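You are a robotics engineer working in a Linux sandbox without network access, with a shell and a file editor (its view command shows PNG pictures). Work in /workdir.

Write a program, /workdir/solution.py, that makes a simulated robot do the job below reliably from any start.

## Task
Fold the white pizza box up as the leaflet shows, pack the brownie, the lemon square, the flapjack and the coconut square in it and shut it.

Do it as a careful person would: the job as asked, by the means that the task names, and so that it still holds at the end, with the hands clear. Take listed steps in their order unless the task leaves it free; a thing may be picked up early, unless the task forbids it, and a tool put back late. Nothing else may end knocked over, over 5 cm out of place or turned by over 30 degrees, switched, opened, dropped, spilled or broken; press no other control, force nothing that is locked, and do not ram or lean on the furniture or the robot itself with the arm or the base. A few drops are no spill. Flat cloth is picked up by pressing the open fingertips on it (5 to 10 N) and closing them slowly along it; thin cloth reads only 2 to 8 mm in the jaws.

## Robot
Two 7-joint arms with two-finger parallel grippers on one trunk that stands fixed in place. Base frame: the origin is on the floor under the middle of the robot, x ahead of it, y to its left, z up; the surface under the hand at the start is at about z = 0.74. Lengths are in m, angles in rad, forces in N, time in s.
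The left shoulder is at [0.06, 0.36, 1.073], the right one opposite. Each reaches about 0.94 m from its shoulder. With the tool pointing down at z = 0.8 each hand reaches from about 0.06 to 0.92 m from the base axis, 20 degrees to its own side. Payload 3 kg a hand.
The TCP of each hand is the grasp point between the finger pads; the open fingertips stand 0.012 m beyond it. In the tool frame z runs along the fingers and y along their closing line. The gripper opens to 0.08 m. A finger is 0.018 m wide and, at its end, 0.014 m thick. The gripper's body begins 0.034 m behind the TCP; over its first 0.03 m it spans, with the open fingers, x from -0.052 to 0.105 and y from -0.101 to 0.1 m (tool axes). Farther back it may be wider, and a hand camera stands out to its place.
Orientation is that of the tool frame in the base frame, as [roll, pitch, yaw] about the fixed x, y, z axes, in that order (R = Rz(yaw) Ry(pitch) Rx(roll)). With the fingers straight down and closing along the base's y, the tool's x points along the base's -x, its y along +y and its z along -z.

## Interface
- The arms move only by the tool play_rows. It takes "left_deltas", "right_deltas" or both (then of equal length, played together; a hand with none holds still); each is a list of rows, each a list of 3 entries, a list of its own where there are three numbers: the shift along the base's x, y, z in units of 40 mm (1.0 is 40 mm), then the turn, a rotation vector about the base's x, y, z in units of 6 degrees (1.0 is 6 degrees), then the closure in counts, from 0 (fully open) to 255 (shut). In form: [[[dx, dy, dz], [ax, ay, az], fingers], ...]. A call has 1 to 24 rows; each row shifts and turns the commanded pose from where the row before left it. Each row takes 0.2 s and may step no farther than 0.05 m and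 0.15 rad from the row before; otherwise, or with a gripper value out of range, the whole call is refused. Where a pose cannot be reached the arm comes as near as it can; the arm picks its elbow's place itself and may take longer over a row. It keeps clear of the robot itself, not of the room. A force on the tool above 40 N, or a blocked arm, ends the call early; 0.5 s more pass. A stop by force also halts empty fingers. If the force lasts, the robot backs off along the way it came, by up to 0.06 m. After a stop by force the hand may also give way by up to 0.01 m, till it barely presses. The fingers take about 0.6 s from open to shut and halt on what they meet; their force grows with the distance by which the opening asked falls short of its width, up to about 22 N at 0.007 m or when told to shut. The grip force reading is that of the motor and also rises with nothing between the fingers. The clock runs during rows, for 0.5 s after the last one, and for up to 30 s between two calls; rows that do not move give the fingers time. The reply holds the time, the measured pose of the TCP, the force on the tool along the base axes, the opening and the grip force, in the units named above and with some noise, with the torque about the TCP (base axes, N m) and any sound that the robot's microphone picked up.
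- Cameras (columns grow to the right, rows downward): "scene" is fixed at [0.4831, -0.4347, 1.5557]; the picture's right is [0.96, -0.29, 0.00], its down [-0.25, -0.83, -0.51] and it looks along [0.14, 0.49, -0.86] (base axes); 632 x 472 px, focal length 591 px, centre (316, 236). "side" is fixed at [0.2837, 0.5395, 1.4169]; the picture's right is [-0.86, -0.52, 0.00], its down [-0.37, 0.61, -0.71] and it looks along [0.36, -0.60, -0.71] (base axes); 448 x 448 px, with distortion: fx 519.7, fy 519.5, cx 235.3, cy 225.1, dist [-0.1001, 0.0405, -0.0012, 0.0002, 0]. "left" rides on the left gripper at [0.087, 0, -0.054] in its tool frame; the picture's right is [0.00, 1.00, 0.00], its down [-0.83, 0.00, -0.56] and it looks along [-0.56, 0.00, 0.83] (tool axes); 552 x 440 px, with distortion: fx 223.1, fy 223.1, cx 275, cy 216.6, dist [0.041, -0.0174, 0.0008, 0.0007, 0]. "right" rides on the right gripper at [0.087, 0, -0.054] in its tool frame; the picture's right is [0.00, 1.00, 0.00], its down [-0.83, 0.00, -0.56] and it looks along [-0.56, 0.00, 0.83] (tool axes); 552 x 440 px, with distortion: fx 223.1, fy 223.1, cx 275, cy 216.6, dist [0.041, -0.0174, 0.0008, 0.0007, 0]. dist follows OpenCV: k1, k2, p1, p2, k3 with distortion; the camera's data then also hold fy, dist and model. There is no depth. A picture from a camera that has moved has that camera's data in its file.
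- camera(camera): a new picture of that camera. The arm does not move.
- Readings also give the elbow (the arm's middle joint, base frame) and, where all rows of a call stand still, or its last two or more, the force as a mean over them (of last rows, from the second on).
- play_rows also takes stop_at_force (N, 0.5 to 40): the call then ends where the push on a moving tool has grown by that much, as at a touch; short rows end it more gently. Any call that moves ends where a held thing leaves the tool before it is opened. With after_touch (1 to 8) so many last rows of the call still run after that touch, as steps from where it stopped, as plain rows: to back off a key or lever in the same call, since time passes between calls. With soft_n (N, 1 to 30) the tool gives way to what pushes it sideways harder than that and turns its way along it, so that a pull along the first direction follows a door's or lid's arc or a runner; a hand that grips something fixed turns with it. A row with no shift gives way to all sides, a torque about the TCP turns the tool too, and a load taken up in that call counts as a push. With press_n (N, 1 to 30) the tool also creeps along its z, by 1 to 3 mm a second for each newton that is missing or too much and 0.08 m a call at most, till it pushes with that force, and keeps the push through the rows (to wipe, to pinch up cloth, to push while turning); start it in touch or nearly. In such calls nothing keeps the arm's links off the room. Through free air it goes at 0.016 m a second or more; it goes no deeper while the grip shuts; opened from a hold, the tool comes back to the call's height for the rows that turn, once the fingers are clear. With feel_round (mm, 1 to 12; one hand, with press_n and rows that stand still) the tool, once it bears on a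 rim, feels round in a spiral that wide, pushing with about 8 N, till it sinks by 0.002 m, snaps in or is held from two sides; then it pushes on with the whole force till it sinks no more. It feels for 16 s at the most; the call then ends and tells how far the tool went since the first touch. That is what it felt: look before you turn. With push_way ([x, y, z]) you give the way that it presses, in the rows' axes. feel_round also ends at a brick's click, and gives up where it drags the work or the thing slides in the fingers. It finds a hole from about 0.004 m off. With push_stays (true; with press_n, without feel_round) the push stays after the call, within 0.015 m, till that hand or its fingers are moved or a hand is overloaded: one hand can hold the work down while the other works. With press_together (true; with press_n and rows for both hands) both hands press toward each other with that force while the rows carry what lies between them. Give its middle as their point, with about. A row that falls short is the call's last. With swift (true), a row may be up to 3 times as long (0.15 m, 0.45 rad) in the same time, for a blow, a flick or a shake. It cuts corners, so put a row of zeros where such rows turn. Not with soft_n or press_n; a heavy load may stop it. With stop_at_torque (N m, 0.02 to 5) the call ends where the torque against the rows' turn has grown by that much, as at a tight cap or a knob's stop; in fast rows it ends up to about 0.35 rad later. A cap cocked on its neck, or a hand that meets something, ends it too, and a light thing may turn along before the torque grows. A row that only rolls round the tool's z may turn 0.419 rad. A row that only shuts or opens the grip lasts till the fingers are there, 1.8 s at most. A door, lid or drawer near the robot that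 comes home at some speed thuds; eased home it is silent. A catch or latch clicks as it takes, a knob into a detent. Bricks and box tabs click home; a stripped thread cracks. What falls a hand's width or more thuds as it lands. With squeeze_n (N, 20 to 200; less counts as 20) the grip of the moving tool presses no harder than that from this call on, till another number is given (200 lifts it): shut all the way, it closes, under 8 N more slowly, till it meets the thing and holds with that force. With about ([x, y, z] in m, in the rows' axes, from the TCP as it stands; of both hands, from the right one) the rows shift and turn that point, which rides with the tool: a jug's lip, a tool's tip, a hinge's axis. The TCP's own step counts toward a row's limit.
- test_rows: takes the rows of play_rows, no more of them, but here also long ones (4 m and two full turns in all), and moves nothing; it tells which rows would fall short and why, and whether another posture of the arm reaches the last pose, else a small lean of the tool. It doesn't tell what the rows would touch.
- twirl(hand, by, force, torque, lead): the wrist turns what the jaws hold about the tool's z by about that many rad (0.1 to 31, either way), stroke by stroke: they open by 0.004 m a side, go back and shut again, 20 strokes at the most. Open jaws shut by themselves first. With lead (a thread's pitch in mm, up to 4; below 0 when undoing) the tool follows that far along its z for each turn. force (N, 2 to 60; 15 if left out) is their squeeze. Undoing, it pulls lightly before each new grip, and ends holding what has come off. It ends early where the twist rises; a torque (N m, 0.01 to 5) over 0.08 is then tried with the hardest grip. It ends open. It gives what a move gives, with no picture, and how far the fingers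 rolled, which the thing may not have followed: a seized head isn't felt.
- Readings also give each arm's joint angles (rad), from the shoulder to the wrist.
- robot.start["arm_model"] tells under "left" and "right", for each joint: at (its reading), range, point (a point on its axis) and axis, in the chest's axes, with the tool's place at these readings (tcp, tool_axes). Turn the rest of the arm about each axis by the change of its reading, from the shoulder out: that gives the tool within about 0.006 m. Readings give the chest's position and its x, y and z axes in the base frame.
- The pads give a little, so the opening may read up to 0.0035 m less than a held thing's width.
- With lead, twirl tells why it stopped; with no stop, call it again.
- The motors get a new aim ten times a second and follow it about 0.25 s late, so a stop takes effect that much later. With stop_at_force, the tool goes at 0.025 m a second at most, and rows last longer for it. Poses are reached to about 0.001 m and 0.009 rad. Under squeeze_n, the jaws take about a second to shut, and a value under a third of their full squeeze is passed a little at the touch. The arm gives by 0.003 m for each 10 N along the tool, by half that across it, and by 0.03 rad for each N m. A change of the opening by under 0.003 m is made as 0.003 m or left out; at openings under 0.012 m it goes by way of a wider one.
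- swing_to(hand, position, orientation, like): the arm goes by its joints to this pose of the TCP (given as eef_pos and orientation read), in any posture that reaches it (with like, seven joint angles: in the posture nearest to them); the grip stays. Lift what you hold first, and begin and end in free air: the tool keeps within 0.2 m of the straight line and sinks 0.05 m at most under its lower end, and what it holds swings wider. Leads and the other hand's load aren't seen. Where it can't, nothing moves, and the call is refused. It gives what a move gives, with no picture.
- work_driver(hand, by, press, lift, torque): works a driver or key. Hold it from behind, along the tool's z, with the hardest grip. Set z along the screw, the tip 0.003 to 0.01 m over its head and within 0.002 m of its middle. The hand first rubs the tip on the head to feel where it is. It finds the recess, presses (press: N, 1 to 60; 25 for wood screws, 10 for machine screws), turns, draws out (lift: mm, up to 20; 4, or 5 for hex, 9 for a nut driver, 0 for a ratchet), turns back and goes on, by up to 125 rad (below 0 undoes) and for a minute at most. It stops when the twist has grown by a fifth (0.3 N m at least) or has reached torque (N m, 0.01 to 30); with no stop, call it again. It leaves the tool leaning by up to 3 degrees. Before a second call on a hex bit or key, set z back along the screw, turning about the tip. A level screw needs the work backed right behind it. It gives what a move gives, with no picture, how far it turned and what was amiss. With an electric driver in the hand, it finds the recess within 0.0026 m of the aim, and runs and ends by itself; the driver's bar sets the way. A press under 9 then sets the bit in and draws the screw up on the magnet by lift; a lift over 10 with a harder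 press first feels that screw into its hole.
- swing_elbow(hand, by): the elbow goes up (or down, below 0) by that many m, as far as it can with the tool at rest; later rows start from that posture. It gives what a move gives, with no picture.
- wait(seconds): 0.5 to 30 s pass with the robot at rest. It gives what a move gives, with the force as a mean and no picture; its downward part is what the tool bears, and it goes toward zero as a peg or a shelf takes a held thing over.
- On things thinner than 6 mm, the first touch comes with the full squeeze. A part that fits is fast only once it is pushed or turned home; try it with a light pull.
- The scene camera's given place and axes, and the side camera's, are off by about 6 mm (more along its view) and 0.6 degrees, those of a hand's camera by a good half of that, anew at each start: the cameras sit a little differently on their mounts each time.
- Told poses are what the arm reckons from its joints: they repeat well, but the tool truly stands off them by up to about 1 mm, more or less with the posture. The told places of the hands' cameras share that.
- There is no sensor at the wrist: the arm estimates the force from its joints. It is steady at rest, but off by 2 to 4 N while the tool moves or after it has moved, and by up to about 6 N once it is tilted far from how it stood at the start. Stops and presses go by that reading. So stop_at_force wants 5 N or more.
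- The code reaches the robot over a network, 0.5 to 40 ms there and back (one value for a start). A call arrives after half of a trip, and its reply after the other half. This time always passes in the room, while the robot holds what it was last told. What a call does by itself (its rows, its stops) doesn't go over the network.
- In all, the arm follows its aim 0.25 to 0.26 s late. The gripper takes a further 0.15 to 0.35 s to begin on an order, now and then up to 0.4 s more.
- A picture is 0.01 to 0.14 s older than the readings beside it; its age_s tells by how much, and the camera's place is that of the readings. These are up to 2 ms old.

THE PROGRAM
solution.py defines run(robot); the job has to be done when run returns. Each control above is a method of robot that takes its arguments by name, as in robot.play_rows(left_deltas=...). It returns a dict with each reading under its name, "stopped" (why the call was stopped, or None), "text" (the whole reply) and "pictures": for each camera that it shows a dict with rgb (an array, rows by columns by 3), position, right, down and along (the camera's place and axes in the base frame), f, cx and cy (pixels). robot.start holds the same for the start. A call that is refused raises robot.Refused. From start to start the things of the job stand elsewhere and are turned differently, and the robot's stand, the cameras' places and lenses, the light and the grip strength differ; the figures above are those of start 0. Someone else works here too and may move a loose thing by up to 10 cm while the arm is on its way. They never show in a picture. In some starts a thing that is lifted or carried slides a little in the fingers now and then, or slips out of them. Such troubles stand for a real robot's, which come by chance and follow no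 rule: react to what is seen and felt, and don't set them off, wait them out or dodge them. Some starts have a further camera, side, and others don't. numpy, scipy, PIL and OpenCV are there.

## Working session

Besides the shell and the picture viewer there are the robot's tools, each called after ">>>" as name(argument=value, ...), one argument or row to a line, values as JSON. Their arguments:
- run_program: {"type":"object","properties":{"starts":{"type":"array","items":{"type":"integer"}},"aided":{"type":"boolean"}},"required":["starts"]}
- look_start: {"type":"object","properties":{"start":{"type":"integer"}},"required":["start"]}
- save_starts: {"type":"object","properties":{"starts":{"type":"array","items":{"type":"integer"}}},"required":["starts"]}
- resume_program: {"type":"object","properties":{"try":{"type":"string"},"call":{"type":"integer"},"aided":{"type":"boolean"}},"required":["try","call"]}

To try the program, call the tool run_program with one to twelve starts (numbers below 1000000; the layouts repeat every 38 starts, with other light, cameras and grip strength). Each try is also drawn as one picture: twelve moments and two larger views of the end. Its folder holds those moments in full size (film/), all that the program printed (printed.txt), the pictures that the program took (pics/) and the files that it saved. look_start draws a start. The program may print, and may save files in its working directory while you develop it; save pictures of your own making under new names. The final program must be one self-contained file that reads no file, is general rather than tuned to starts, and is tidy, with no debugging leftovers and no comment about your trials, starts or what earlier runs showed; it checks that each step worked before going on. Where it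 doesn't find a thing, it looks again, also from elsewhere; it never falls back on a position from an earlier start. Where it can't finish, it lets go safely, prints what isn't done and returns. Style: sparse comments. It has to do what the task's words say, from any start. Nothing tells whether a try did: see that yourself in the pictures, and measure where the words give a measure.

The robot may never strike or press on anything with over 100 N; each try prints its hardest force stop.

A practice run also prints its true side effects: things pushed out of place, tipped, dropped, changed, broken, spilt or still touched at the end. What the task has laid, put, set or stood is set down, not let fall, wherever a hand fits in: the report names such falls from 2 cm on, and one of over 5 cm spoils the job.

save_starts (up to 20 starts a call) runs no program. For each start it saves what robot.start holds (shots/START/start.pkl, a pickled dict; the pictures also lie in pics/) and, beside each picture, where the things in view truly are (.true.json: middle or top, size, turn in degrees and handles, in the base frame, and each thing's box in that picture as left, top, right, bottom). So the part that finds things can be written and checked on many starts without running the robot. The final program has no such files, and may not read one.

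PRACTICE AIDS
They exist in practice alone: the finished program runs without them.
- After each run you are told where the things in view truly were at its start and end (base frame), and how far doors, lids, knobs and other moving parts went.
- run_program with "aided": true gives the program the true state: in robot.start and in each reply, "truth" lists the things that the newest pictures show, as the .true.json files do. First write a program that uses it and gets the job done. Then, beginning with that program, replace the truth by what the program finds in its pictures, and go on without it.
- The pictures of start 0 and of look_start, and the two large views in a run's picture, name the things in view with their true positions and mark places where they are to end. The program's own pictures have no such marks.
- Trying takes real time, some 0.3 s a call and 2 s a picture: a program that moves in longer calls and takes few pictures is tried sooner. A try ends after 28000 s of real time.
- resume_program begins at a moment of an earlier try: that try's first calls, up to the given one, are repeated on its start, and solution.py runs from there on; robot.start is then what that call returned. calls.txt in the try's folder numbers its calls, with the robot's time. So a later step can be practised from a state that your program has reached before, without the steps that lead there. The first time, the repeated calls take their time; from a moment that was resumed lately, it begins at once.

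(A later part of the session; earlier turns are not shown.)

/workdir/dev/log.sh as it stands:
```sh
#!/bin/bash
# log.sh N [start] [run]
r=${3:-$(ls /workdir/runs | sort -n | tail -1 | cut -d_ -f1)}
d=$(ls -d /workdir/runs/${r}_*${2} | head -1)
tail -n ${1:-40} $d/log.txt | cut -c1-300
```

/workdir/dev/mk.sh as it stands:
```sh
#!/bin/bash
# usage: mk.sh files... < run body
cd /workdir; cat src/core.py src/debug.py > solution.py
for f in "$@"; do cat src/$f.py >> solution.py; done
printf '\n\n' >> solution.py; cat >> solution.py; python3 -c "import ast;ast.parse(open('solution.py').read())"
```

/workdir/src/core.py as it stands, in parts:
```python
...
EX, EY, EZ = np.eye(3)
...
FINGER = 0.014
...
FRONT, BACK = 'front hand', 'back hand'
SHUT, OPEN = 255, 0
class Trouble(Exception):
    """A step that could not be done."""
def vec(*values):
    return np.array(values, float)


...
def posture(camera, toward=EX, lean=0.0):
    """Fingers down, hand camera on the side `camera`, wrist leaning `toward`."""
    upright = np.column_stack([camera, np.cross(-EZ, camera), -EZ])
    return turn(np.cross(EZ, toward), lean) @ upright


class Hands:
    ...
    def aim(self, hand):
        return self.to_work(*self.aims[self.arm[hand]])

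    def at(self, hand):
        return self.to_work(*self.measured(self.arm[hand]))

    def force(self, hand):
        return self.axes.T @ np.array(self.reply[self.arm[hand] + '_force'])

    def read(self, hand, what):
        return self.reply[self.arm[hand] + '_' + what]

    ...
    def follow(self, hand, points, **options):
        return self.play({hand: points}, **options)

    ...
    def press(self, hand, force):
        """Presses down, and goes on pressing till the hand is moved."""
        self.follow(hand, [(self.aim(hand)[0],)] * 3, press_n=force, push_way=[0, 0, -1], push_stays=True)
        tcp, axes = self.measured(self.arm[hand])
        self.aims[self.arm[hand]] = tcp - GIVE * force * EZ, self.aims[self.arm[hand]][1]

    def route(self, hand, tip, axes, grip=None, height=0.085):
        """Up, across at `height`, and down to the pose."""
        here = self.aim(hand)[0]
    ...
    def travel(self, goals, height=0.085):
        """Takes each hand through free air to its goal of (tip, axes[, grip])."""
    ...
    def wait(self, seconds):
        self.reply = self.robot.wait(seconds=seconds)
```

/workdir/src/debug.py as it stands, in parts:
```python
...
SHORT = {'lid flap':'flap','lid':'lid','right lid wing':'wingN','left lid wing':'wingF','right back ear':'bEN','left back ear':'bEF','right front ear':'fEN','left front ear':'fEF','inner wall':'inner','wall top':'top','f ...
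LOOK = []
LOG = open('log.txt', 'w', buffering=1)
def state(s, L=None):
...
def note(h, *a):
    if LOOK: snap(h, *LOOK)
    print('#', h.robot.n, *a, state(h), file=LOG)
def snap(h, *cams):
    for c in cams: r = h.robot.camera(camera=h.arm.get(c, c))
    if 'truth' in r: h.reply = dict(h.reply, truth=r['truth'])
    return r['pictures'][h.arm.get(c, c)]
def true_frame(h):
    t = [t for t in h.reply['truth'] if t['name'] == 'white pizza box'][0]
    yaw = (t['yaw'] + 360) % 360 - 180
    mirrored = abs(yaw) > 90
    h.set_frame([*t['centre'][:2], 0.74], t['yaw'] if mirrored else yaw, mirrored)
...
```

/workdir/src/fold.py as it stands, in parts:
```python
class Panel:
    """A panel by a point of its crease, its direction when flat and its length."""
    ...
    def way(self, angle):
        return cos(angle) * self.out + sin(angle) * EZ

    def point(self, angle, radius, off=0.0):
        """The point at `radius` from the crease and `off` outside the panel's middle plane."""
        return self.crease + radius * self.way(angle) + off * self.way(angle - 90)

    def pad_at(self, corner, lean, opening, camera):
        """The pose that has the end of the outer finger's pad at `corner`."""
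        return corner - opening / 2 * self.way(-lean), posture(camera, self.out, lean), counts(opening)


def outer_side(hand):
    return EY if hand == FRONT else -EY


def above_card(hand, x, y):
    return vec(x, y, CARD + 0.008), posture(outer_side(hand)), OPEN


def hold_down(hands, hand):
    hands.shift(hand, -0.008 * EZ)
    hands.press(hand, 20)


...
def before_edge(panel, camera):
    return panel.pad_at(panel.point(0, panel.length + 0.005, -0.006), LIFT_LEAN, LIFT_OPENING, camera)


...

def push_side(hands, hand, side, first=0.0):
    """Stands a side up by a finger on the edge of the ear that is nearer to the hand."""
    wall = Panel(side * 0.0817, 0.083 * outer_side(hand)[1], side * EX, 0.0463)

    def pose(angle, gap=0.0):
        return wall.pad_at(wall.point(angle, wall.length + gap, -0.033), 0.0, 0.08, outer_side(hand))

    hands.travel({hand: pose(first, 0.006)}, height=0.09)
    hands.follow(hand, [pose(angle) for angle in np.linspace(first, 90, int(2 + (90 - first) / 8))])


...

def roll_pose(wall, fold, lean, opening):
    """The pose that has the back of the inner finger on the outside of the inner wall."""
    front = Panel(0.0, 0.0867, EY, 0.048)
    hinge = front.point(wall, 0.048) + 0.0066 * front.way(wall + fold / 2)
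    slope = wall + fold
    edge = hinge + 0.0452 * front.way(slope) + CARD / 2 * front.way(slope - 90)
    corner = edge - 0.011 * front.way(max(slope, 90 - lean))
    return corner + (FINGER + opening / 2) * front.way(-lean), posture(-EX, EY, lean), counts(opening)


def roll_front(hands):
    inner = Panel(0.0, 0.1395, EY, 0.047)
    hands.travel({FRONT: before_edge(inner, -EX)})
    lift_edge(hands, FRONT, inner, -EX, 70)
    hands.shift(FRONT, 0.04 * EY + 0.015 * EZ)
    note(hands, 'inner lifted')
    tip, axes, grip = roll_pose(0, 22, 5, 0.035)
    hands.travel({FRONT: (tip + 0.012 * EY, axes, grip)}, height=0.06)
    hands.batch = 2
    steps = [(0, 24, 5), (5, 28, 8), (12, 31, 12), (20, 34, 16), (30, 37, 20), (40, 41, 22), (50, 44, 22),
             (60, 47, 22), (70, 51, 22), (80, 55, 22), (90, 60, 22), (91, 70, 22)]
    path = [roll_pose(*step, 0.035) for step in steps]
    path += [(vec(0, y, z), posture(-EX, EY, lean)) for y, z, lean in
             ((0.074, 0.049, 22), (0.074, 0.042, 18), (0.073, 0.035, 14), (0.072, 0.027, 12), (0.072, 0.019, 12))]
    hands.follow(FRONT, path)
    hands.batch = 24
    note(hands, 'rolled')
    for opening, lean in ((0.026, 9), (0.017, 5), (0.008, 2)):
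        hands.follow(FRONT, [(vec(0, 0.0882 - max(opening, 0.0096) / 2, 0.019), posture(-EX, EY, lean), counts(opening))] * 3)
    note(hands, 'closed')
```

```bash
cd /workdir
python3 - <<'EOF'
s=open('src/fold.py').read()
a=s.index("def push_side"); b=s.index("def roll_pose")
s=s[:a]+'''def push_side(hands, hand, side, force, first=0.0):
    """Stands a side up by a finger on the cut-off corner of an ear, and keeps pressing on it."""
    wall = Panel(side * 0.0817, 0.083 * outer_side(hand)[1], side * EX, 0.0463)
    shoulder, beyond = (0.040, 0.008) if hand == FRONT else (0.035, 0.007)

    def pose(angle, gap=0.0):
        corner = wall.point(angle, wall.length - beyond / 2, -shoulder - beyond) + gap * wall.way(angle + 27)
        if angle > 63:
            corner[2] = wall.point(angle, wall.length, -shoulder)[2] - 0.005 * (angle - 63) / 27
        return wall.pad_at(corner, 0.0, 0.08, outer_side(hand))

    hands.travel({hand: pose(first, 0.007)}, height=0.09)
    hands.follow(hand, [pose(angle, -0.001) for angle in np.linspace(first, 90, int(2 + (90 - first) / 8))])
    if hands.force(hand)[2] < 4:
        raise Trouble('the side did not come up')
    hands.press(hand, force)


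def raise_sides(hands):
    hands.travel({BACK: above_card(BACK, 0.0, -0.15), FRONT: (vec(0.09, 0.083, 0.09), posture(EY), OPEN)})
    hold_down(hands, BACK, 28)
    push_side(hands, FRONT, 1, 14)
    hands.wait(1.5)
    note(hands, 'far side held')
    push_side(hands, FRONT, -1, 20)
    note(hands, 'near side held')
    push_side(hands, BACK, 1, 29, 42)
    note(hands, 'sides')


'''+s[b:]
s=s.replace("def hold_down(hands, hand):","def hold_down(hands, hand, force=20):").replace("hands.press(hand, 20)","hands.press(hand, force)")
s=s.replace("""    steps = [(0, 24, 5), (5, 28, 8), (12, 31, 12), (20, 34, 16), (30, 37, 20), (40, 41, 22), (50, 44, 22),
             (60, 47, 22), (70, 51, 22), (80, 55, 22), (90, 60, 22), (91, 70, 22)]""","""    steps = [(0, 24, 5), (3, 32, 8), (10, 42, 12), (20, 52, 16), (30, 58, 20), (40, 62, 22), (50, 65, 22),
             (60, 68, 22), (70, 70, 22), (80, 73, 22), (90, 76, 22)]""")
s=s.replace("""    hands.travel({FRONT: before_edge(inner, -EX)})
""","""    hands.travel({FRONT: before_edge(inner, -EX)}, height=0.09)
    note(hands, 'released')
""")
open('src/fold.py','w').write(s)
s=open('src/core.py').read()
s=s.replace("""        self.follow(hand, [(self.aim(hand)[0],)] * 3, press_n=force, push_way=[0, 0, -1], push_stays=True)
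""","""        height = self.at(hand)[0][2]
        self.follow(hand, [(self.aim(hand)[0],)] * 3, press_n=force, push_way=[0, 0, -1], push_stays=True)
""").replace("""self.aims[self.arm[hand]][1]
""","""self.aims[self.arm[hand]][1]
        if self.force(hand)[2] < force / 2 or self.at(hand)[0][2] < height - 0.009:
            raise Trouble(f'the {hand} finds nothing firm to press on')
""")
open('src/core.py','w').write(s)
EOF
dev/mk.sh fold <<'EOF'
@guarded
def run(h):
    raise_sides(h)
    snap(h,'side','scene')
    true_frame(h)
    roll_front(h)
    snap(h,'side',FRONT,BACK,'scene')
EOF
```

```text
(no output)
```

>>> resume_program(
  try="016_start29",
  call=43,
  aided=true,
)

```text
start 29: the program ran to its end; ended at 116 s after 38 calls; force stops 0; side effects: bake box right back ear is still touched; bake box left back ear is still touched; picture: runs/018_start29/film.png
truly, at the start (base frame, m): white pizza box middle [0.607, 0.027, 0.741], turned 179.0 degrees; brownie middle [0.798, 0.124, 0.759], turned -93.0 degrees; white pizza box inside top [0.607, 0.026, 0.743], turned 179.0 degrees; lemon square middle [0.795, 0.042, 0.759], turned -90.0 degrees; flapjack middle [0.793, -0.04, 0.759], turned -95.0 degrees; coconut square middle [0.79, -0.121, 0.759], turned -91.0 degrees; white pizza box lid middle [0.602, -0.189, 0.741], turned to 0.0 degrees (shut 90.0, open 0.0); blue lolly stick middle [0.563, 0.377, 0.797], turned -90.0 degrees; white pizza box lid flap middle [0.6, -0.29, 0.741], turned to 0.0 degrees (shut 90.0, open 0.0); purple lolly stick middle [0.638, 0.377, 0.797], turned -90.0 degrees; white pizza box left lid wing middle [0.698, -0.194, 0.741], turned to 0.0 degrees (shut 90.0, open 0.0); white pizza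 box right lid wing middle [0.506, -0.19, 0.741], turned to 0.0 degrees (shut 90.0, open 0.0); green lolly stick middle [0.713, 0.377, 0.797], turned -90.0 degrees; white pizza box back wall middle [0.604, -0.083, 0.741], turned to -0.0 degrees (shut 90.0, open 0.0); orange lolly stick middle [0.563, 0.453, 0.797], turned -90.0 degrees; yellow lolly stick middle [0.638, 0.453, 0.797], turned -90.0 degrees
truly, at the end (base frame, m): white pizza box middle [0.617, 0.017, 0.741], turned 169.0 degrees; brownie middle [0.798, 0.124, 0.759], turned -93.0 degrees; white pizza box inside top [0.617, 0.015, 0.743], turned 169.0 degrees; lemon square middle [0.795, 0.042, 0.759], turned -90.0 degrees; flapjack middle [0.793, -0.04, 0.759], turned -95.0 degrees; coconut square middle [0.79, -0.121, 0.759], turned -91.0 degrees; white pizza box front wall middle [0.638, 0.126, 0.742], turned to 0.2 degrees (shut 90.0, open 0.0); white pizza box wall top middle [0.643, 0.152, 0.742], turned to 0.3 degrees (shut 90.0, open 0.0); white pizza box right front ear middle [0.558, 0.112, 0.779], turned to 90.8 degrees (shut 90.0, open 0.0); white pizza box left back ear middle [0.666, -0.059, 0.766], turned to 133.6 degrees (shut 90.0, open 0.0); white pizza box left front ear middle [0.686, 0.092, 0.766], turned to 82.5 degrees (shut 90.0, open 0.0); white pizza box back wall middle [0.596, -0.092, 0.741], turned to 0.3 degrees (shut 90.0, open 0.0); white pizza box inner wall middle [0.649, 0.179, 0.742], turned to -0.0 degrees (shut 90.0, open 0.0); white pizza box right back ear middle [0.526, -0.046, 0.777], turned to 98.4 degrees (shut 90.0, open 0.0); white pizza box left side middle [0.698, 0.001, 0.766], turned to 88.8 degrees (shut 90.0, open 0.0); white pizza box right side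 middle [0.521, 0.035, 0.759], turned to 47.0 degrees (shut 90.0, open 0.0)
truly, parts that move: white pizza box lid turns from 90 (shut) to 0 (open) degrees: 0 at the start, 0 to 0.1 on the way, 0.1 at the end; white pizza box lid flap turns from 90 (shut) to 0 (open) degrees: 0 at the start, 0 to 0 on the way, 0 at the end; white pizza box left lid wing turns from 90 (shut) to 0 (open) degrees: 0 at the start, 0 to 0.3 on the way, 0.3 at the end; white pizza box right lid wing turns from 90 (shut) to 0 (open) degrees: 0 at the start, 0 to 0.3 on the way, 0.3 at the end; white pizza box back wall turns from 90 (shut) to 0 (open) degrees: -0 at the start, -0.2 to 0.3 on the way, 0.3 at the end; white pizza box left front ear turns from 90 (shut) to 0 (open) degrees: 90.9 at the start, 82.5 to 92.6 on the way, 82.5 at the end; white pizza box left back ear turns from 90 (shut) to 0 (open) degrees: 93.5 at the start, 93.4 to 133.6 on the way, 133.6 at the end; white pizza box right back ear turns from 90 (shut) to 0 (open) degrees: 91.2 at the start, 91.1 to 98.4 on the way, 98.4 at the end
```

```bash
cd /workdir; dev/log.sh 200 | cut -c1-250
```

```text
1 72s raise_sides B[   0.4 -149.7   11.1] e[0.2 0.1 0.1] F[-0.3  0.2 -0.7] o80.0 F[90.6 82.8 90.5] e[ 0.3 -0.1  0.3] F[ 0.8 -0.7  1.6] o80.0    box[0 0 2] 179 t0 fEF=91 bEF=94 bEN=91 
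2 73s hold_down/raise_sides B[   0.8 -149.8    3.9] e[0.5 0.  0.9] F[-0.1 -0.3  2.6] o79.8 (f z90.6 Fz1)    box[0 0 2] 179 t0 fEF=91 bEF=94 bEN=91 
3 74s press/hold_down B[   1.3 -149.5    3.5] e[1.1 0.4 0.4] F[-7.8 -3.5 27.8] o79.4 (f z90.9 Fz2)    box[0 0 2] 179 t0 fEF=91 bEF=94 bEN=91 
4 75s push_side/raise_sides F[90.4 82.9 53.4] e[ 0.1 -0.   0.4] F[-0.8 -2.  -0.8] o80.0 (b z3.5 Fz27)    box[0 0 2] 179 t0 fEF=91 bEF=94 bEN=91 
5 78s push_side/raise_sides F[-5.4 81.6 51.1] e[ 0.5 -1.4  8.3] F[-5.7 -1.  15.4] o78.7 (b z3.5 Fz26)    box[0 1 1] 179 t0 fEF=92 bEF=94 fEN=91 
6 79s press/push_side F[-6.  81.6 51.1] e[-0.2 -1.4  8.3] F[-5.7 -1.1 13.7] o78.7 (b z3.5 Fz27)    box[0 1 1] 179 t0 fEF=92 bEF=94 fEN=91 
# 7 far side held box[0 1 1] 179 t0 fEF=92 bEF=94 fEN=91 
8 83s push_side/raise_sides F[-90.1  83.3  54.2] e[0. 0. 0.] F[-0.8 -1.2 -0.1] o80.0 (b z3.4 Fz30)    box[0 1 2] 179 t0 fEN=91 bEF=94 bEN=91 
9 83s push_side/raise_sides F[-89.9  84.4  52. ] e[0. 0. 0.] F[-0.1 -1.2  0.2] o80.0 (b z3.5 Fz28)    box[0 1 2] 179 t0 fEN=91 bEF=94 bEN=91 
10 86s push_side/raise_sides F[ 7.  80.4 54.2] e[ 1.1 -2.6 11.4] F[-10.2  -0.5  23.3] o78.2 (b z3.5 Fz27)    box[2 1 1] 178 t0 fEN=93 fEF=93 bEN=91 bEF=93 
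11 88s press/push_side F[ 6.9 80.6 54.5] e[ 1.  -2.4 11.7] F[-7.1 -0.7 20.7] o78.4 (b z3.5 Fz29)    box[2 1 1] 178 t0 fEN=92 fEF=92 bEN=91 bEF=93 
# 11 near side held box[2 1 1] 178 t0 fEN=92 fEF=92 bEN=91 bEF=93 
12 89s push_side/raise_sides B[ 46.1 -83.   70.3] e[-0.  0.  0.] F[0.4 0.6 0.4] o80.0 (f z54.6 Fz18)    box[3 1 2] 178 t0 bEF=93 fEN=92 fEF=92 bEN=91 sideF=36 sideN=80 
13 90s push_side/raise_sides B[ 49.  -83.6  67.6] e[-0.  0.  0.] F[-1.   0.6  0.2] o80.0 (f z54.4 Fz20)    box[3 1 2] 178 t0 bEF=93 fEN=93 fEF=92 bEN=91 sideF=36 sideN=80 
14 92s push_side/raise_sides B[  8.6 -80.9  59.6] e[ 8.4  2.1 16.8] F[11.1  0.8 27. ] o80.0 (f z51.1 Fz19)    box[-5  4  1] 169 t0 bEF=104 fEN=107 fEF=85 bEN=91 sideF=53 sideN=76 
15 93s press/push_side B[  8.1 -80.4  59.1] e[ 7.9  2.6 16.3] F[ 8.9  1.7 28.2] o80.0 (f z51.4 Fz19)    box[-5  4  1] 169 t0 bEF=105 fEN=107 fEF=84 bEN=91 sideF=54 sideN=76 
# 15 sides box[-5  4  1] 169 t0 bEF=105 fEN=107 fEF=84 bEN=91 sideF=54 sideN=76 
18 97s roll_front F[ -1.5 169.1   8.1] e[ 0.  0. -0.] F[ 0.7 -0.7 -0.2] o49.9 (b z47.9 Fz20)    box[13 -9  1] 170 t0 bEF=117 bEN=92 sideF=80 fEF=82 fEN=91 sideN=44 
19 98s roll_front F[ -0.2 166.5   8.9] e[-0.1 -0.  -0.2] F[-1.3 -1.3 -0.4] o49.9 (b z46.4 Fz26)    box[13 -9  1] 170 t0 bEF=121 bEN=94 sideF=82 fEF=82 fEN=91 sideN=46 
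# 19 released box[13 -9  1] 170 t0 bEF=121 bEN=94 sideF=82 fEF=82 fEN=91 sideN=46 
20 101s lift_edge/roll_front F[  0.  130.7  48.4] e[ 0.   0.3 -0.4] F[-0.4 -0.5 -0.9] o49.9 (b z45.2 Fz28)    box[14 -9  1] 170 t0 bEF=125 bEN=96 fEN=91 fEF=82 sideF=83 sideN=47 
21 102s roll_front F[ -0.1 170.3  63.3] e[-0.1 -0.  -0.5] F[ 0.1 -1.7 -0.8] o49.9 (b z45.0 Fz28)    box[14 -9  1] 170 t0 bEF=126 bEN=96 sideF=84 fEN=91 fEF=82 sideN=47 
# 21 inner lifted box[14 -9  1] 170 t0 bEF=126 bEN=96 sideF=84 fEN=91 fEF=82 sideN=47 
22 104s roll_front F[  0.9 225.3   3.5] e[-0.  0. -0.] F[ 0.6 -0.3  0.9] o35.0 (b z44.9 Fz27)    box[14 -9  1] 170 t0 bEF=126 bEN=96 sideF=84 sideN=47 
23 105s roll_front F[ -0.2 226.6   5.5] e[-0.1  0.3  0.5] F[ 0.5 -2.5 -1.6] o35.0 (b z45.0 Fz28)    box[ 14 -10   1] 169 t0 bEF=126 bEN=95 sideF=84 sideN=47 
24 106s roll_front F[ -0.5 208.9  15.3] e[-0.5  0.5 -0.3] F[-0.8 -1.1  0.2] o35.0 (b z45.0 Fz28)    box[ 15 -10   1] 169 t0 bEF=127 bEN=95 sideF=84 sideN=47 fEF=82 
25 107s roll_front F[ -0.8 180.2  45.8] e[-0.8  1.2 -0.2] F[-0.1 -0.5 -1.3] o35.0 (b z44.7 Fz28)    box[ 15 -10   1] 169 t0 bEF=128 bEN=96 sideF=84 fEN=91 sideN=48 fEF=82 
26 108s roll_front F[ -0.3 149.7  61. ] e[-0.3  0.5  0.4] F[ 1.4 -0.8 -1.2] o35.0 (b z44.5 Fz27)    box[ 15 -10   1] 169 t0 bEF=128 bEN=96 sideF=84 fEN=91 fEF=82 sideN=48 
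27 109s roll_front F[ -0.3 120.   65.7] e[-0.3  0.5 -0. ] F[-0.  -0.4 -1.1] o35.0 (b z45.0 Fz30)    box[ 15 -10   1] 169 t0 bEF=130 bEN=97 fEN=91 fEF=82 sideF=86 sideN=47 
28 110s roll_front F[-0.6 91.8 59.9] e[-0.6  0.3  0.1] F[-0.5 -0.9  0.6] o35.0 (b z44.9 Fz30)    box[ 15 -10   1] 169 t0 bEF=131 fEN=91 fEF=82 bEN=98 sideF=86 sideN=48 
29 111s roll_front F[-0.3 74.5 49.4] e[-0.3  0.5  0.4] F[-0.9 -1.6 -1.6] o35.0 (b z44.8 Fz30)    box[ 15 -10   1] 169 t0 bEF=132 fEN=91 fEF=82 bEN=98 sideF=87 sideN=48 
30 112s roll_front F[-0.2 73.7 35.1] e[-0.2  0.7  0.1] F[-1.2 -1.2 -0.3] o35.0 (b z44.8 Fz29)    box[ 15 -11   1] 169 t0 fEN=91 bEF=132 fEF=82 bEN=98 sideF=87 sideN=48 
31 113s roll_front F[ 0.2 72.6 19. ] e[ 0.2  0.6 -0. ] F[ 0.5 -2.4 -0.2] o35.0 (b z45.3 Fz29)    box[ 15 -11   1] 169 t0 fEN=91 bEF=133 fEF=82 bEN=98 sideF=88 sideN=47 
# 31 rolled box[ 15 -11   1] 169 t0 fEN=91 bEF=133 fEF=82 bEN=98 sideF=88 sideN=47 
32 114s roll_front F[-0.6 75.8 19.6] e[-0.6  0.6  0.6] F[-0.8 -0.8 -1.4] o26.0 (b z45.3 Fz29)    box[ 15 -11   1] 169 t0 fEN=91 bEF=133 fEF=82 bEN=98 sideF=88 sideN=47 
33 115s roll_front F[-0.4 79.8 19.5] e[-0.4  0.1  0.5] F[-0.3 -2.  -2.3] o17.0 (b z45.2 Fz29)    box[ 15 -11   1] 169 t0 fEN=91 bEF=133 fEF=82 bEN=98 sideF=88 sideN=47 
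34 116s roll_front F[-0.1 84.2 19. ] e[-0.1  0.8  0. ] F[ 0.  -2.1 -0.2] o8.0 (b z45.2 Fz29)    box[ 15 -11   1] 169 t0 fEN=91 bEF=134 fEF=82 bEN=98 sideF=89 sideN=47 
# 34 closed box[ 15 -11   1] 169 t0 fEN=91 bEF=134 fEF=82 bEN=98 sideF=89 sideN=47 
# 38 end box[ 15 -11   1] 169 t0 fEN=91 bEF=134 fEF=82 bEN=98 sideF=89 sideN=47 
```

```bash
cd /workdir; python3 - <<'EOF'
s=open('src/fold.py').read()
s=s.replace("""    shoulder, beyond = (0.040, 0.008) if hand == FRONT else (0.035, 0.007)
""","""    shoulder, beyond, opening = (0.040, 0.006, 0.056) if hand == FRONT else (0.035, 0.006, 0.08)
""")
s=s.replace("""shoulder)[2] - 0.005 * (angle - 63) / 27
        return wall.pad_at(corner, 0.0, 0.08, outer_side(hand))
""","""shoulder)[2]
        if not gap:
            corner[2] -= np.interp(angle, [0, 40, 63, 90], [0.001, 0.003, 0.005, 0.007])
        return wall.pad_at(corner, 0.0, opening, outer_side(hand))
""")
s=s.replace("[pose(angle, -0.001) for angle in np.linspace(first, 90, int(2 + (90 - first) / 8))]","[pose(angle) for angle in np.linspace(first, 92, int(2 + (92 - first) / 8))]")
s=s.replace("push_side(hands, FRONT, -1, 20)","push_side(hands, FRONT, -1, 16)").replace("BACK, 1, 29, 42","BACK, 1, 28, 40")
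open('src/fold.py','w').write(s)
s=open('src/debug.py').read()
s=s.replace("LOOK = []","LOOK = []\nDEV = {}")
open('src/debug.py','w').write(s)
EOF
dev/mk.sh fold <<'EOF'
@guarded
def run(h):
    h.travel({BACK: above_card(BACK, 0.0, -0.15), FRONT: (vec(0.09, 0.083, 0.09), posture(EY), OPEN)})
    hold_down(h, BACK, 28)
    push_side(h, FRONT, 1, 14)
    snap(h,FRONT, BACK, 'scene'); note(h,'far')
    push_side(h, FRONT, -1, 16)
    snap(h,FRONT, BACK, 'scene'); note(h,'near')
    h.batch=2
    push_side(h, BACK, 1, 28, 40)
    h.batch=24
    snap(h,FRONT, BACK, 'side','scene')
    h.travel({FRONT:(vec(0,.17,.1),posture(-EX))}, height=.1)
    snap(h,FRONT, 'side','scene')
EOF
```

```text
(no output)
```

>>> resume_program(
  try="016_start29",
  call=43,
  aided=true,
)

```text
start 29: the program ran to its end; ended at 97 s after 25 calls; force stops 0; side effects: bake box right front ear is still touched; bake box left back ear is still touched; picture: runs/019_start29/film.png
truly, at the start (base frame, m): white pizza box middle [0.607, 0.027, 0.741], turned 179.0 degrees; brownie middle [0.798, 0.124, 0.759], turned -93.0 degrees; white pizza box inside top [0.607, 0.026, 0.743], turned 179.0 degrees; lemon square middle [0.795, 0.042, 0.759], turned -90.0 degrees; flapjack middle [0.793, -0.04, 0.759], turned -95.0 degrees; coconut square middle [0.79, -0.121, 0.759], turned -91.0 degrees; white pizza box lid middle [0.602, -0.189, 0.741], turned to 0.0 degrees (shut 90.0, open 0.0); blue lolly stick middle [0.563, 0.377, 0.797], turned -90.0 degrees; white pizza box lid flap middle [0.6, -0.29, 0.741], turned to 0.0 degrees (shut 90.0, open 0.0); purple lolly stick middle [0.638, 0.377, 0.797], turned -90.0 degrees; white pizza box left lid wing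 middle [0.698, -0.194, 0.741], turned to 0.0 degrees (shut 90.0, open 0.0); white pizza box right lid wing middle [0.506, -0.19, 0.741], turned to 0.0 degrees (shut 90.0, open 0.0); green lolly stick middle [0.713, 0.377, 0.797], turned -90.0 degrees; white pizza box back wall middle [0.604, -0.083, 0.741], turned to -0.0 degrees (shut 90.0, open 0.0); orange lolly stick middle [0.563, 0.453, 0.797], turned -90.0 degrees; yellow lolly stick middle [0.638, 0.453, 0.797], turned -90.0 degrees
truly, at the end (base frame, m): white pizza box middle [0.573, 0.023, 0.741], turned 160.0 degrees; brownie middle [0.798, 0.124, 0.759], turned -93.0 degrees; white pizza box inside top [0.572, 0.021, 0.743], turned 160.0 degrees; lemon square middle [0.795, 0.042, 0.759], turned -90.0 degrees; flapjack middle [0.793, -0.04, 0.759], turned -95.0 degrees; coconut square middle [0.79, -0.121, 0.759], turned -91.0 degrees; white pizza box left back ear middle [0.646, -0.065, 0.759], turned to 172.0 degrees (shut 90.0, open 0.0); white pizza box front wall middle [0.612, 0.126, 0.742], turned to 0.2 degrees (shut 90.0, open 0.0); white pizza box right front ear middle [0.554, 0.118, 0.764], turned to 90.2 degrees (shut 90.0, open 0.0); white pizza box wall top middle [0.621, 0.152, 0.742], turned to 0.3 degrees (shut 90.0, open 0.0); white pizza box left side middle [0.667, -0.012, 0.756], turned to 37.3 degrees (shut 90.0, open 0.0); white pizza box left front ear middle [0.684, 0.08, 0.778], turned to 71.7 degrees (shut 90.0, open 0.0); white pizza box inner wall middle [0.63, 0.177, 0.742], turned to -0.0 degrees (shut 90.0, open 0.0); white pizza box back wall middle [0.535, -0.081, 0.741], turned to 0.1 degrees (shut 90.0, open 0.0); white pizza box right back ear middle [0.494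, -0.036, 0.764], turned to 91.1 degrees (shut 90.0, open 0.0); white pizza box right side middle [0.497, 0.051, 0.766], turned to 92.0 degrees (shut 90.0, open 0.0)
truly, parts that move: white pizza box lid turns from 90 (shut) to 0 (open) degrees: 0 at the start, 0 to 0.2 on the way, 0.1 at the end; white pizza box lid flap turns from 90 (shut) to 0 (open) degrees: 0 at the start, 0 to 0 on the way, 0 at the end; white pizza box left lid wing turns from 90 (shut) to 0 (open) degrees: 0 at the start, 0 to 0.3 on the way, 0.3 at the end; white pizza box right lid wing turns from 90 (shut) to 0 (open) degrees: 0 at the start, 0 to 0.3 on the way, 0.3 at the end; white pizza box back wall turns from 90 (shut) to 0 (open) degrees: -0 at the start, -0.2 to 0.1 on the way, 0.1 at the end; white pizza box left front ear turns from 90 (shut) to 0 (open) degrees: 90.9 at the start, 70.8 to 92.8 on the way, 71.7 at the end; white pizza box left back ear turns from 90 (shut) to 0 (open) degrees: 93.5 at the start, 93.4 to 172 on the way, 172 at the end; white pizza box right back ear turns from 90 (shut) to 0 (open) degrees: 91.2 at the start, 91.1 to 91.2 on the way, 91.1 at the end
<run_path>.Trouble: the back hand finds nothing firm to press on
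```

```bash
cd /workdir; dev/log.sh 200 | cut -c1-250; python3 dev/last.py - 4 -13: - 480
```

```text
1 72s  B[   0.5 -149.8   11.2] e[0.3 0.1 0.1] F[-0.7 -0.  -0.5] o80.0 F[90.1 83.2 90.6] e[0.  0.1 0.3] F[ 0.2 -0.4  2.4] o80.0    box[0 0 2] 179 t0 fEF=91 bEF=94 bEN=91 
2 73s hold_down B[   0.3 -150.2    4.1] e[-0.  -0.3  1. ] F[-1.4  0.7  2.8] o79.8 (f z90.6 Fz2)    box[0 0 2] 179 t0 fEF=91 bEN=91 bEF=94 
3 74s press/hold_down B[   0.7 -149.9    3.4] e[ 0.5 -0.   0.3] F[-8.7 -3.8 27.3] o79.4 (f z91.1 Fz2)    box[0 0 1] 179 t0 fEF=91 bEF=94 bEN=91 
4 76s push_side F[103.2  83.1  51.4] e[-0.   0.   0.4] F[ 0.  -0.4 -1.5] o55.9 (b z3.4 Fz27)    box[0 0 2] 179 t0 fEF=91 bEF=94 bEN=91 
5 79s push_side F[ 6.7 81.  48.7] e[ 0.4 -2.   9.3] F[-8.1 -0.3 18.8] o54.3 (b z3.4 Fz28)    box[0 1 1] 179 t0 fEF=92 bEF=94 fEN=91 sideF=81 
6 80s press/push_side F[ 6.2 80.8 49.1] e[-0.  -2.2  9.7] F[-7.  -1.3 14. ] o54.5 (b z3.4 Fz28)    box[0 1 1] 179 t0 fEF=93 bEF=94 fEN=91 sideF=82 
# 9 far box[0 1 1] 179 t0 fEF=93 bEF=94 fEN=91 sideF=82 
10 82s push_side F[-101.6   84.6   51.4] e[ 0. -0.  0.] F[ 0.4 -1.2 -0.4] o55.9 (b z3.3 Fz29)    box[0 1 2] 179 t0 fEN=91 bEF=94 bEN=91 
11 83s push_side F[-103.2   82.5   50.8] e[ 0.  -0.2  0.1] F[ 0.  -1.2 -0.4] o55.9 (b z3.4 Fz28)    box[0 1 2] 179 t0 fEN=91 bEF=94 bEN=91 
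12 86s push_side F[-1.4 83.2 48.4] e[4.8 0.2 9. ] F[ 5.6 -0.7 15.2] o54.5 (b z3.3 Fz28)    box[2 1 2] 178 t0 fEN=90 fEF=91 bEN=91 bEF=93 
13 87s press/push_side F[-1.  83.2 48. ] e[5.3 0.2 8.6] F[ 6.1 -0.4 15.8] o54.3 (b z3.3 Fz28)    box[2 1 2] 178 t0 fEN=89 fEF=91 bEN=91 bEF=93 
# 16 near box[2 1 2] 179 t0 fEN=89 fEF=91 bEN=91 bEF=93 
17 89s push_side B[   0.5 -150.3   58.4] e[-0. -0.  0.] F[-0.4  2.5 -0.7] o80.0 (f z44.6 Fz16)    box[-3  2  2] 179 t0 fEN=90 fEF=91 bEN=91 bEF=93 sideN=92 
18 90s push_side B[  25.5 -116.9   89.9] e[-0.2 -0.2 -0. ] F[-1.2  0.6 -0.9] o80.0 (f z44.5 Fz16)    box[-3  2  2] 179 t0 fEN=90 fEF=91 bEF=93 bEN=91 sideN=92 sideF=41 
19 92s push_side B[ 51.3 -82.6  67.8] e[0.  0.2 0.3] F[ 0.2  0.2 -0.2] o80.0 (f z44.4 Fz15)    box[-3  2  2] 179 t0 bEF=93 fEN=90 fEF=91 sideF=41 sideN=92 bEN=91 
20 93s push_side B[ 42.8 -82.9  60. ] e[2.  0.1 2.5] F[4.8 0.5 3.1] o80.0 (f z44.3 Fz14)    box[-4  2  1] 179 t0 bEF=95 fEN=90 fEF=90 bEN=91 sideF=45 sideN=92 
21 94s push_side B[ 28.7 -82.7  59.3] e[3.2 0.3 5.3] F[ 6.2 -0.1  8.4] o80.0 (f z43.9 Fz16)    box[-11   0   1] 175 t0 bEF=106 fEN=90 fEF=86 bEN=91 sideF=46 sideN=92 
22 94s push_side B[ 15.1 -81.9  55.1] e[3.7 1.1 6.7] F[ 5.2  2.3 11.9] o80.0 (f z43.7 Fz16)    box[-21  -4   1] 169 t0 bEF=127 fEN=90 fEF=77 sideF=47 bEN=91 sideN=92 
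23 95s push_side B[  2.9 -81.5  46.4] e[3.6 1.5 6.9] F[7.3 1.6 9.3] o80.0 (f z44.1 Fz17)    box[-30  -7   1] 163 t0 bEF=156 fEN=90 fEF=71 sideF=54 bEN=91 sideN=92 
24 96s press/push_side B[  5.5 -81.2  40.5] e[6.3 1.8 1. ] F[ 8.2  3.  15.3] o80.0 (f z44.2 Fz17)    box[-30  -7   1] 163 t0 bEF=164 fEN=90 fEF=71 sideF=53 bEN=91 sideN=92 
25 97s press/push_side B[  4.8 -86.2  32.3] e[ 5.6 -3.2 -7.2] F[ 8.1 -3.2  9.3] o80.0 (f z44.0 Fz18)    box[-36  -5   1] 160 t0 bEF=172 fEN=90 sideF=38 fEF=72 bEN=91 sideN=92 
Traceback (most recent call last):
  File "solution.py", line 249, in run
    try: f(h)
         ~^^^
  File "solution.py", line 392, in run
    push_side(h, BACK, 1, 28, 40)
    ~~~~~~~~~^^^^^^^^^^^^^^^^^^^^
  File "solution.py", line 335, in push_side
    hands.press(hand, force)
    ~~~~~~~~~~~^^^^^^^^^^^^^
  File "solution.py", line 172, in press
    raise Trouble(f'the {hand} finds nothing firm to press on')
<run_path>.Trouble: the back hand finds nothing firm to press on

# 25 end box[-36  -5   1] 160 t0 bEF=172 fEN=90 sideF=38 fEF=72 bEN=91 sideN=92 
```

View /workdir/pics/v.png

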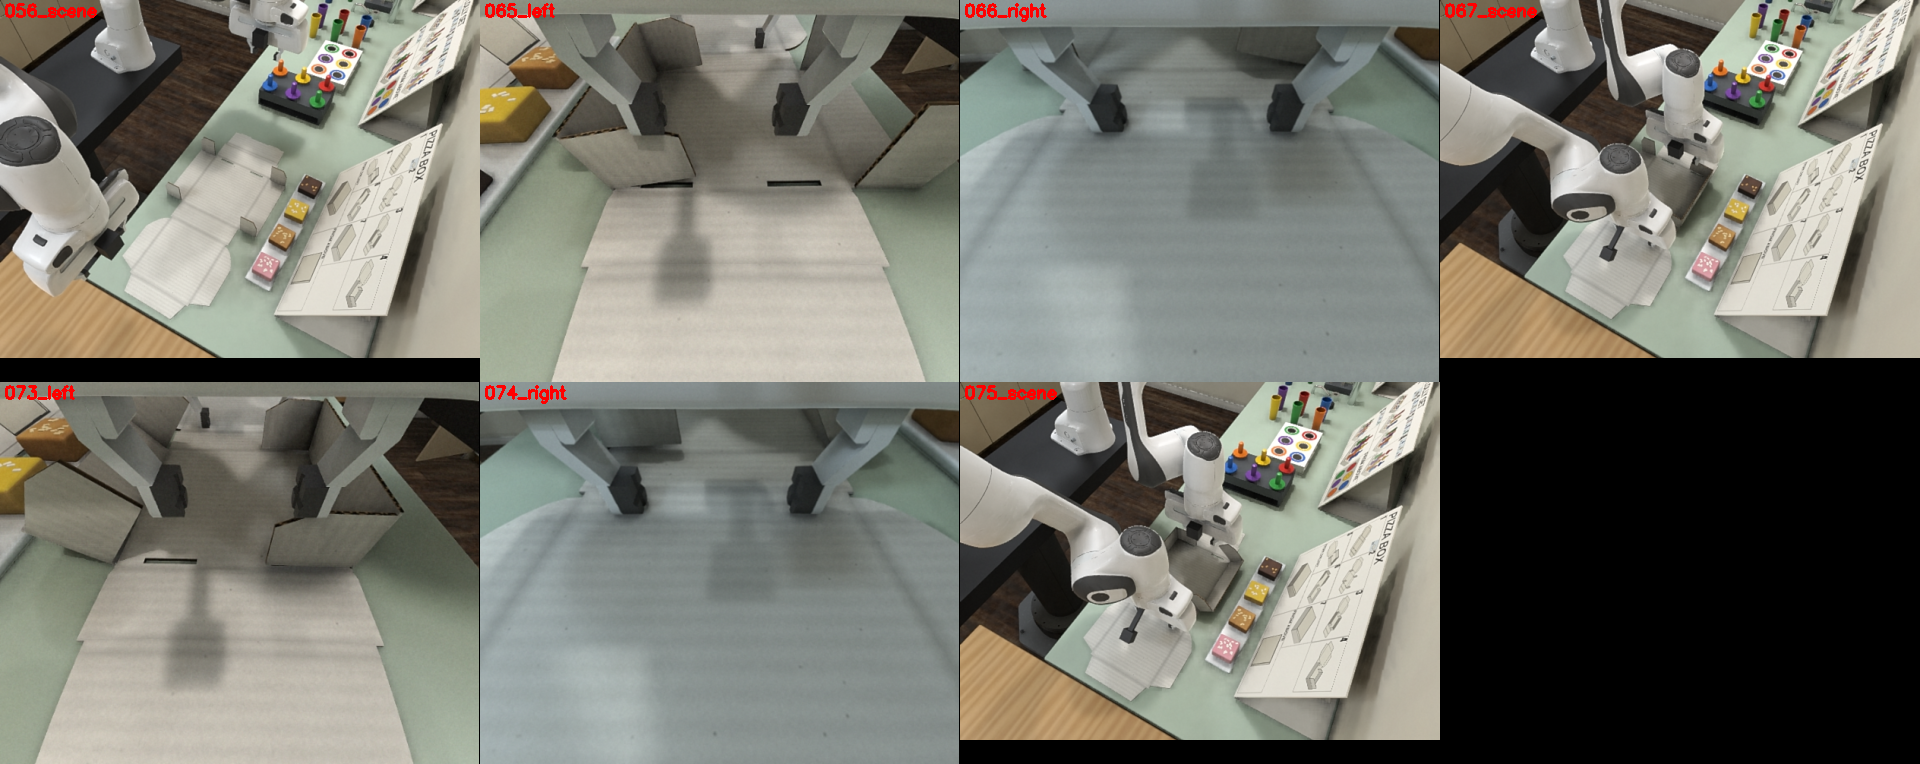

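```bash
cd /workdir
python3 - <<'EOF'
s=open('src/fold.py').read()
a=s.index("def push_side"); b=s.index("def raise_sides")
s=s[:a]+'''def push_side(hands, hand, side, force, first=0.0):
    """Stands a side up by a fingertip on the cut-off corner of an ear, and keeps pressing on it."""
    wall = Panel(side * 0.0817, 0.083 * outer_side(hand)[1], side * EX, 0.0463)
    shoulder, reach, grip, ahead = (0.040, -FINGER, SHUT, 0.006) if hand == FRONT else (0.035, 0.04, OPEN, 0.001)

    def pose(angle, gap=0.0):
        corner = wall.point(angle, wall.length - 0.003, -shoulder - 0.006) + gap * wall.way(angle + 27)
        if angle > 63:
            corner[2] = wall.point(angle, wall.length, -shoulder)[2]
        if not gap:
            corner -= np.interp(angle, [0, 40, 63, 90], [0.001, 0.003, 0.005, 0.007]) * EZ
            corner -= np.interp(angle, [50, 90], [0, ahead]) * wall.out
        return corner - reach * wall.out, posture(outer_side(hand)), grip

    hands.travel({hand: pose(first, 0.007)}, height=0.09)
    hands.follow(hand, [pose(angle) for angle in np.linspace(first, 90, int(2 + (90 - first) / 8))])
    if hands.force(hand)[2] < 4:
        raise Trouble('the side did not come up')
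    hands.press(hand, force)


'''+s[b:]
s=s.replace("FRONT: (vec(0.09, 0.083, 0.09), posture(EY), OPEN)","FRONT: (vec(0.14, 0.083, 0.09), posture(EY), SHUT)")
open('src/fold.py','w').write(s)
EOF
dev/mk.sh fold <<'EOF'
@guarded
def run(h):
    h.travel({BACK: above_card(BACK, 0.0, -0.15), FRONT: (vec(0.14, 0.083, 0.09), posture(EY), SHUT)})
    hold_down(h, BACK, 28)
    snap(h,FRONT,'scene')
    h.batch=3
    push_side(h, FRONT, 1, 14)
    h.batch=24
    h.wait(1.5);note(h,'far')
    push_side(h, FRONT, -1, 16)
    note(h,'near')
    h.batch=2
    push_side(h, BACK, 1, 28, 40)
    h.batch=24
    snap(h,FRONT, BACK, 'side','scene')
    h.travel({FRONT:(vec(0,.17,.1),posture(-EX))}, height=.1)
    snap(h,FRONT, 'side','scene')
EOF
```

```text
(no output)
```

>>> resume_program(
  try="016_start29",
  call=43,
  aided=true,
)

```text
start 29: the program ran to its end; ended at 103 s after 35 calls; force stops 0; side effects: bake box right back ear is still touched; bake box left back ear is still touched; picture: runs/020_start29/film.png
truly, at the start (base frame, m): white pizza box middle [0.607, 0.027, 0.741], turned 179.0 degrees; brownie middle [0.798, 0.124, 0.759], turned -93.0 degrees; white pizza box inside top [0.607, 0.026, 0.743], turned 179.0 degrees; lemon square middle [0.795, 0.042, 0.759], turned -90.0 degrees; flapjack middle [0.793, -0.04, 0.759], turned -95.0 degrees; coconut square middle [0.79, -0.121, 0.759], turned -91.0 degrees; white pizza box lid middle [0.602, -0.189, 0.741], turned to 0.0 degrees (shut 90.0, open 0.0); blue lolly stick middle [0.563, 0.377, 0.797], turned -90.0 degrees; white pizza box lid flap middle [0.6, -0.29, 0.741], turned to 0.0 degrees (shut 90.0, open 0.0); purple lolly stick middle [0.638, 0.377, 0.797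], turned -90.0 degrees; white pizza box left lid wing middle [0.698, -0.194, 0.741], turned to 0.0 degrees (shut 90.0, open 0.0); white pizza box right lid wing middle [0.506, -0.19, 0.741], turned to 0.0 degrees (shut 90.0, open 0.0); green lolly stick middle [0.713, 0.377, 0.797], turned -90.0 degrees; white pizza box back wall middle [0.604, -0.083, 0.741], turned to -0.0 degrees (shut 90.0, open 0.0); orange lolly stick middle [0.563, 0.453, 0.797], turned -90.0 degrees; yellow lolly stick middle [0.638, 0.453, 0.797], turned -90.0 degrees
truly, at the end (base frame, m): white pizza box middle [0.61, 0.027, 0.741], turned 177.0 degrees; brownie middle [0.798, 0.124, 0.759], turned -93.0 degrees; white pizza box inside top [0.61, 0.025, 0.743], turned 177.0 degrees; lemon square middle [0.795, 0.042, 0.759], turned -90.0 degrees; flapjack middle [0.793, -0.04, 0.759], turned -95.0 degrees; coconut square middle [0.79, -0.121, 0.759], turned -91.0 degrees; white pizza box left back ear middle [0.66, -0.055, 0.764], turned to 98.6 degrees (shut 90.0, open 0.0); white pizza box back wall middle [0.605, -0.084, 0.741], turned to 0.2 degrees (shut 90.0, open 0.0); white pizza box right back ear middle [0.552, -0.052, 0.764], turned to 92.8 degrees (shut 90.0, open 0.0); white pizza box inner wall middle [0.618, 0.192, 0.742], turned to -0.0 degrees (shut 90.0, open 0.0); white pizza box wall top middle [0.617, 0.165, 0.742], turned to 0.3 degrees (shut 90.0, open 0.0); white pizza box left side middle [0.691, 0.023, 0.766], turned to 92.0 degrees (shut 90.0, open 0.0); white pizza box right side middle [0.53, 0.031, 0.766], turned to 92.0 degrees (shut 90.0, open 0.0); white pizza box front wall middle [0.616, 0.138, 0.742], turned to 0.0 degrees (shut 90.0, open 0.0);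 white pizza box right front ear middle [0.563, 0.111, 0.764], turned to 93.2 degrees (shut 90.0, open 0.0); white pizza box left front ear middle [0.666, 0.107, 0.765], turned to 90.9 degrees (shut 90.0, open 0.0)
truly, parts that move: white pizza box lid turns from 90 (shut) to 0 (open) degrees: 0 at the start, 0 to 0.1 on the way, -0 at the end; white pizza box lid flap turns from 90 (shut) to 0 (open) degrees: 0 at the start, 0 to 0 on the way, 0 at the end; white pizza box left lid wing turns from 90 (shut) to 0 (open) degrees: 0 at the start, 0 to 0.3 on the way, 0.3 at the end; white pizza box right lid wing turns from 90 (shut) to 0 (open) degrees: 0 at the start, 0 to 0.3 on the way, 0.3 at the end; white pizza box back wall turns from 90 (shut) to 0 (open) degrees: -0 at the start, -0.1 to 0.2 on the way, 0.2 at the end; white pizza box left front ear turns from 90 (shut) to 0 (open) degrees: 90.9 at the start, 90.9 to 94.5 on the way, 90.9 at the end; white pizza box left back ear turns from 90 (shut) to 0 (open) degrees: 93.5 at the start, 93.1 to 98.6 on the way, 98.6 at the end; white pizza box right back ear turns from 90 (shut) to 0 (open) degrees: 91.2 at the start, 91.1 to 92.8 on the way, 92.8 at the end
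```

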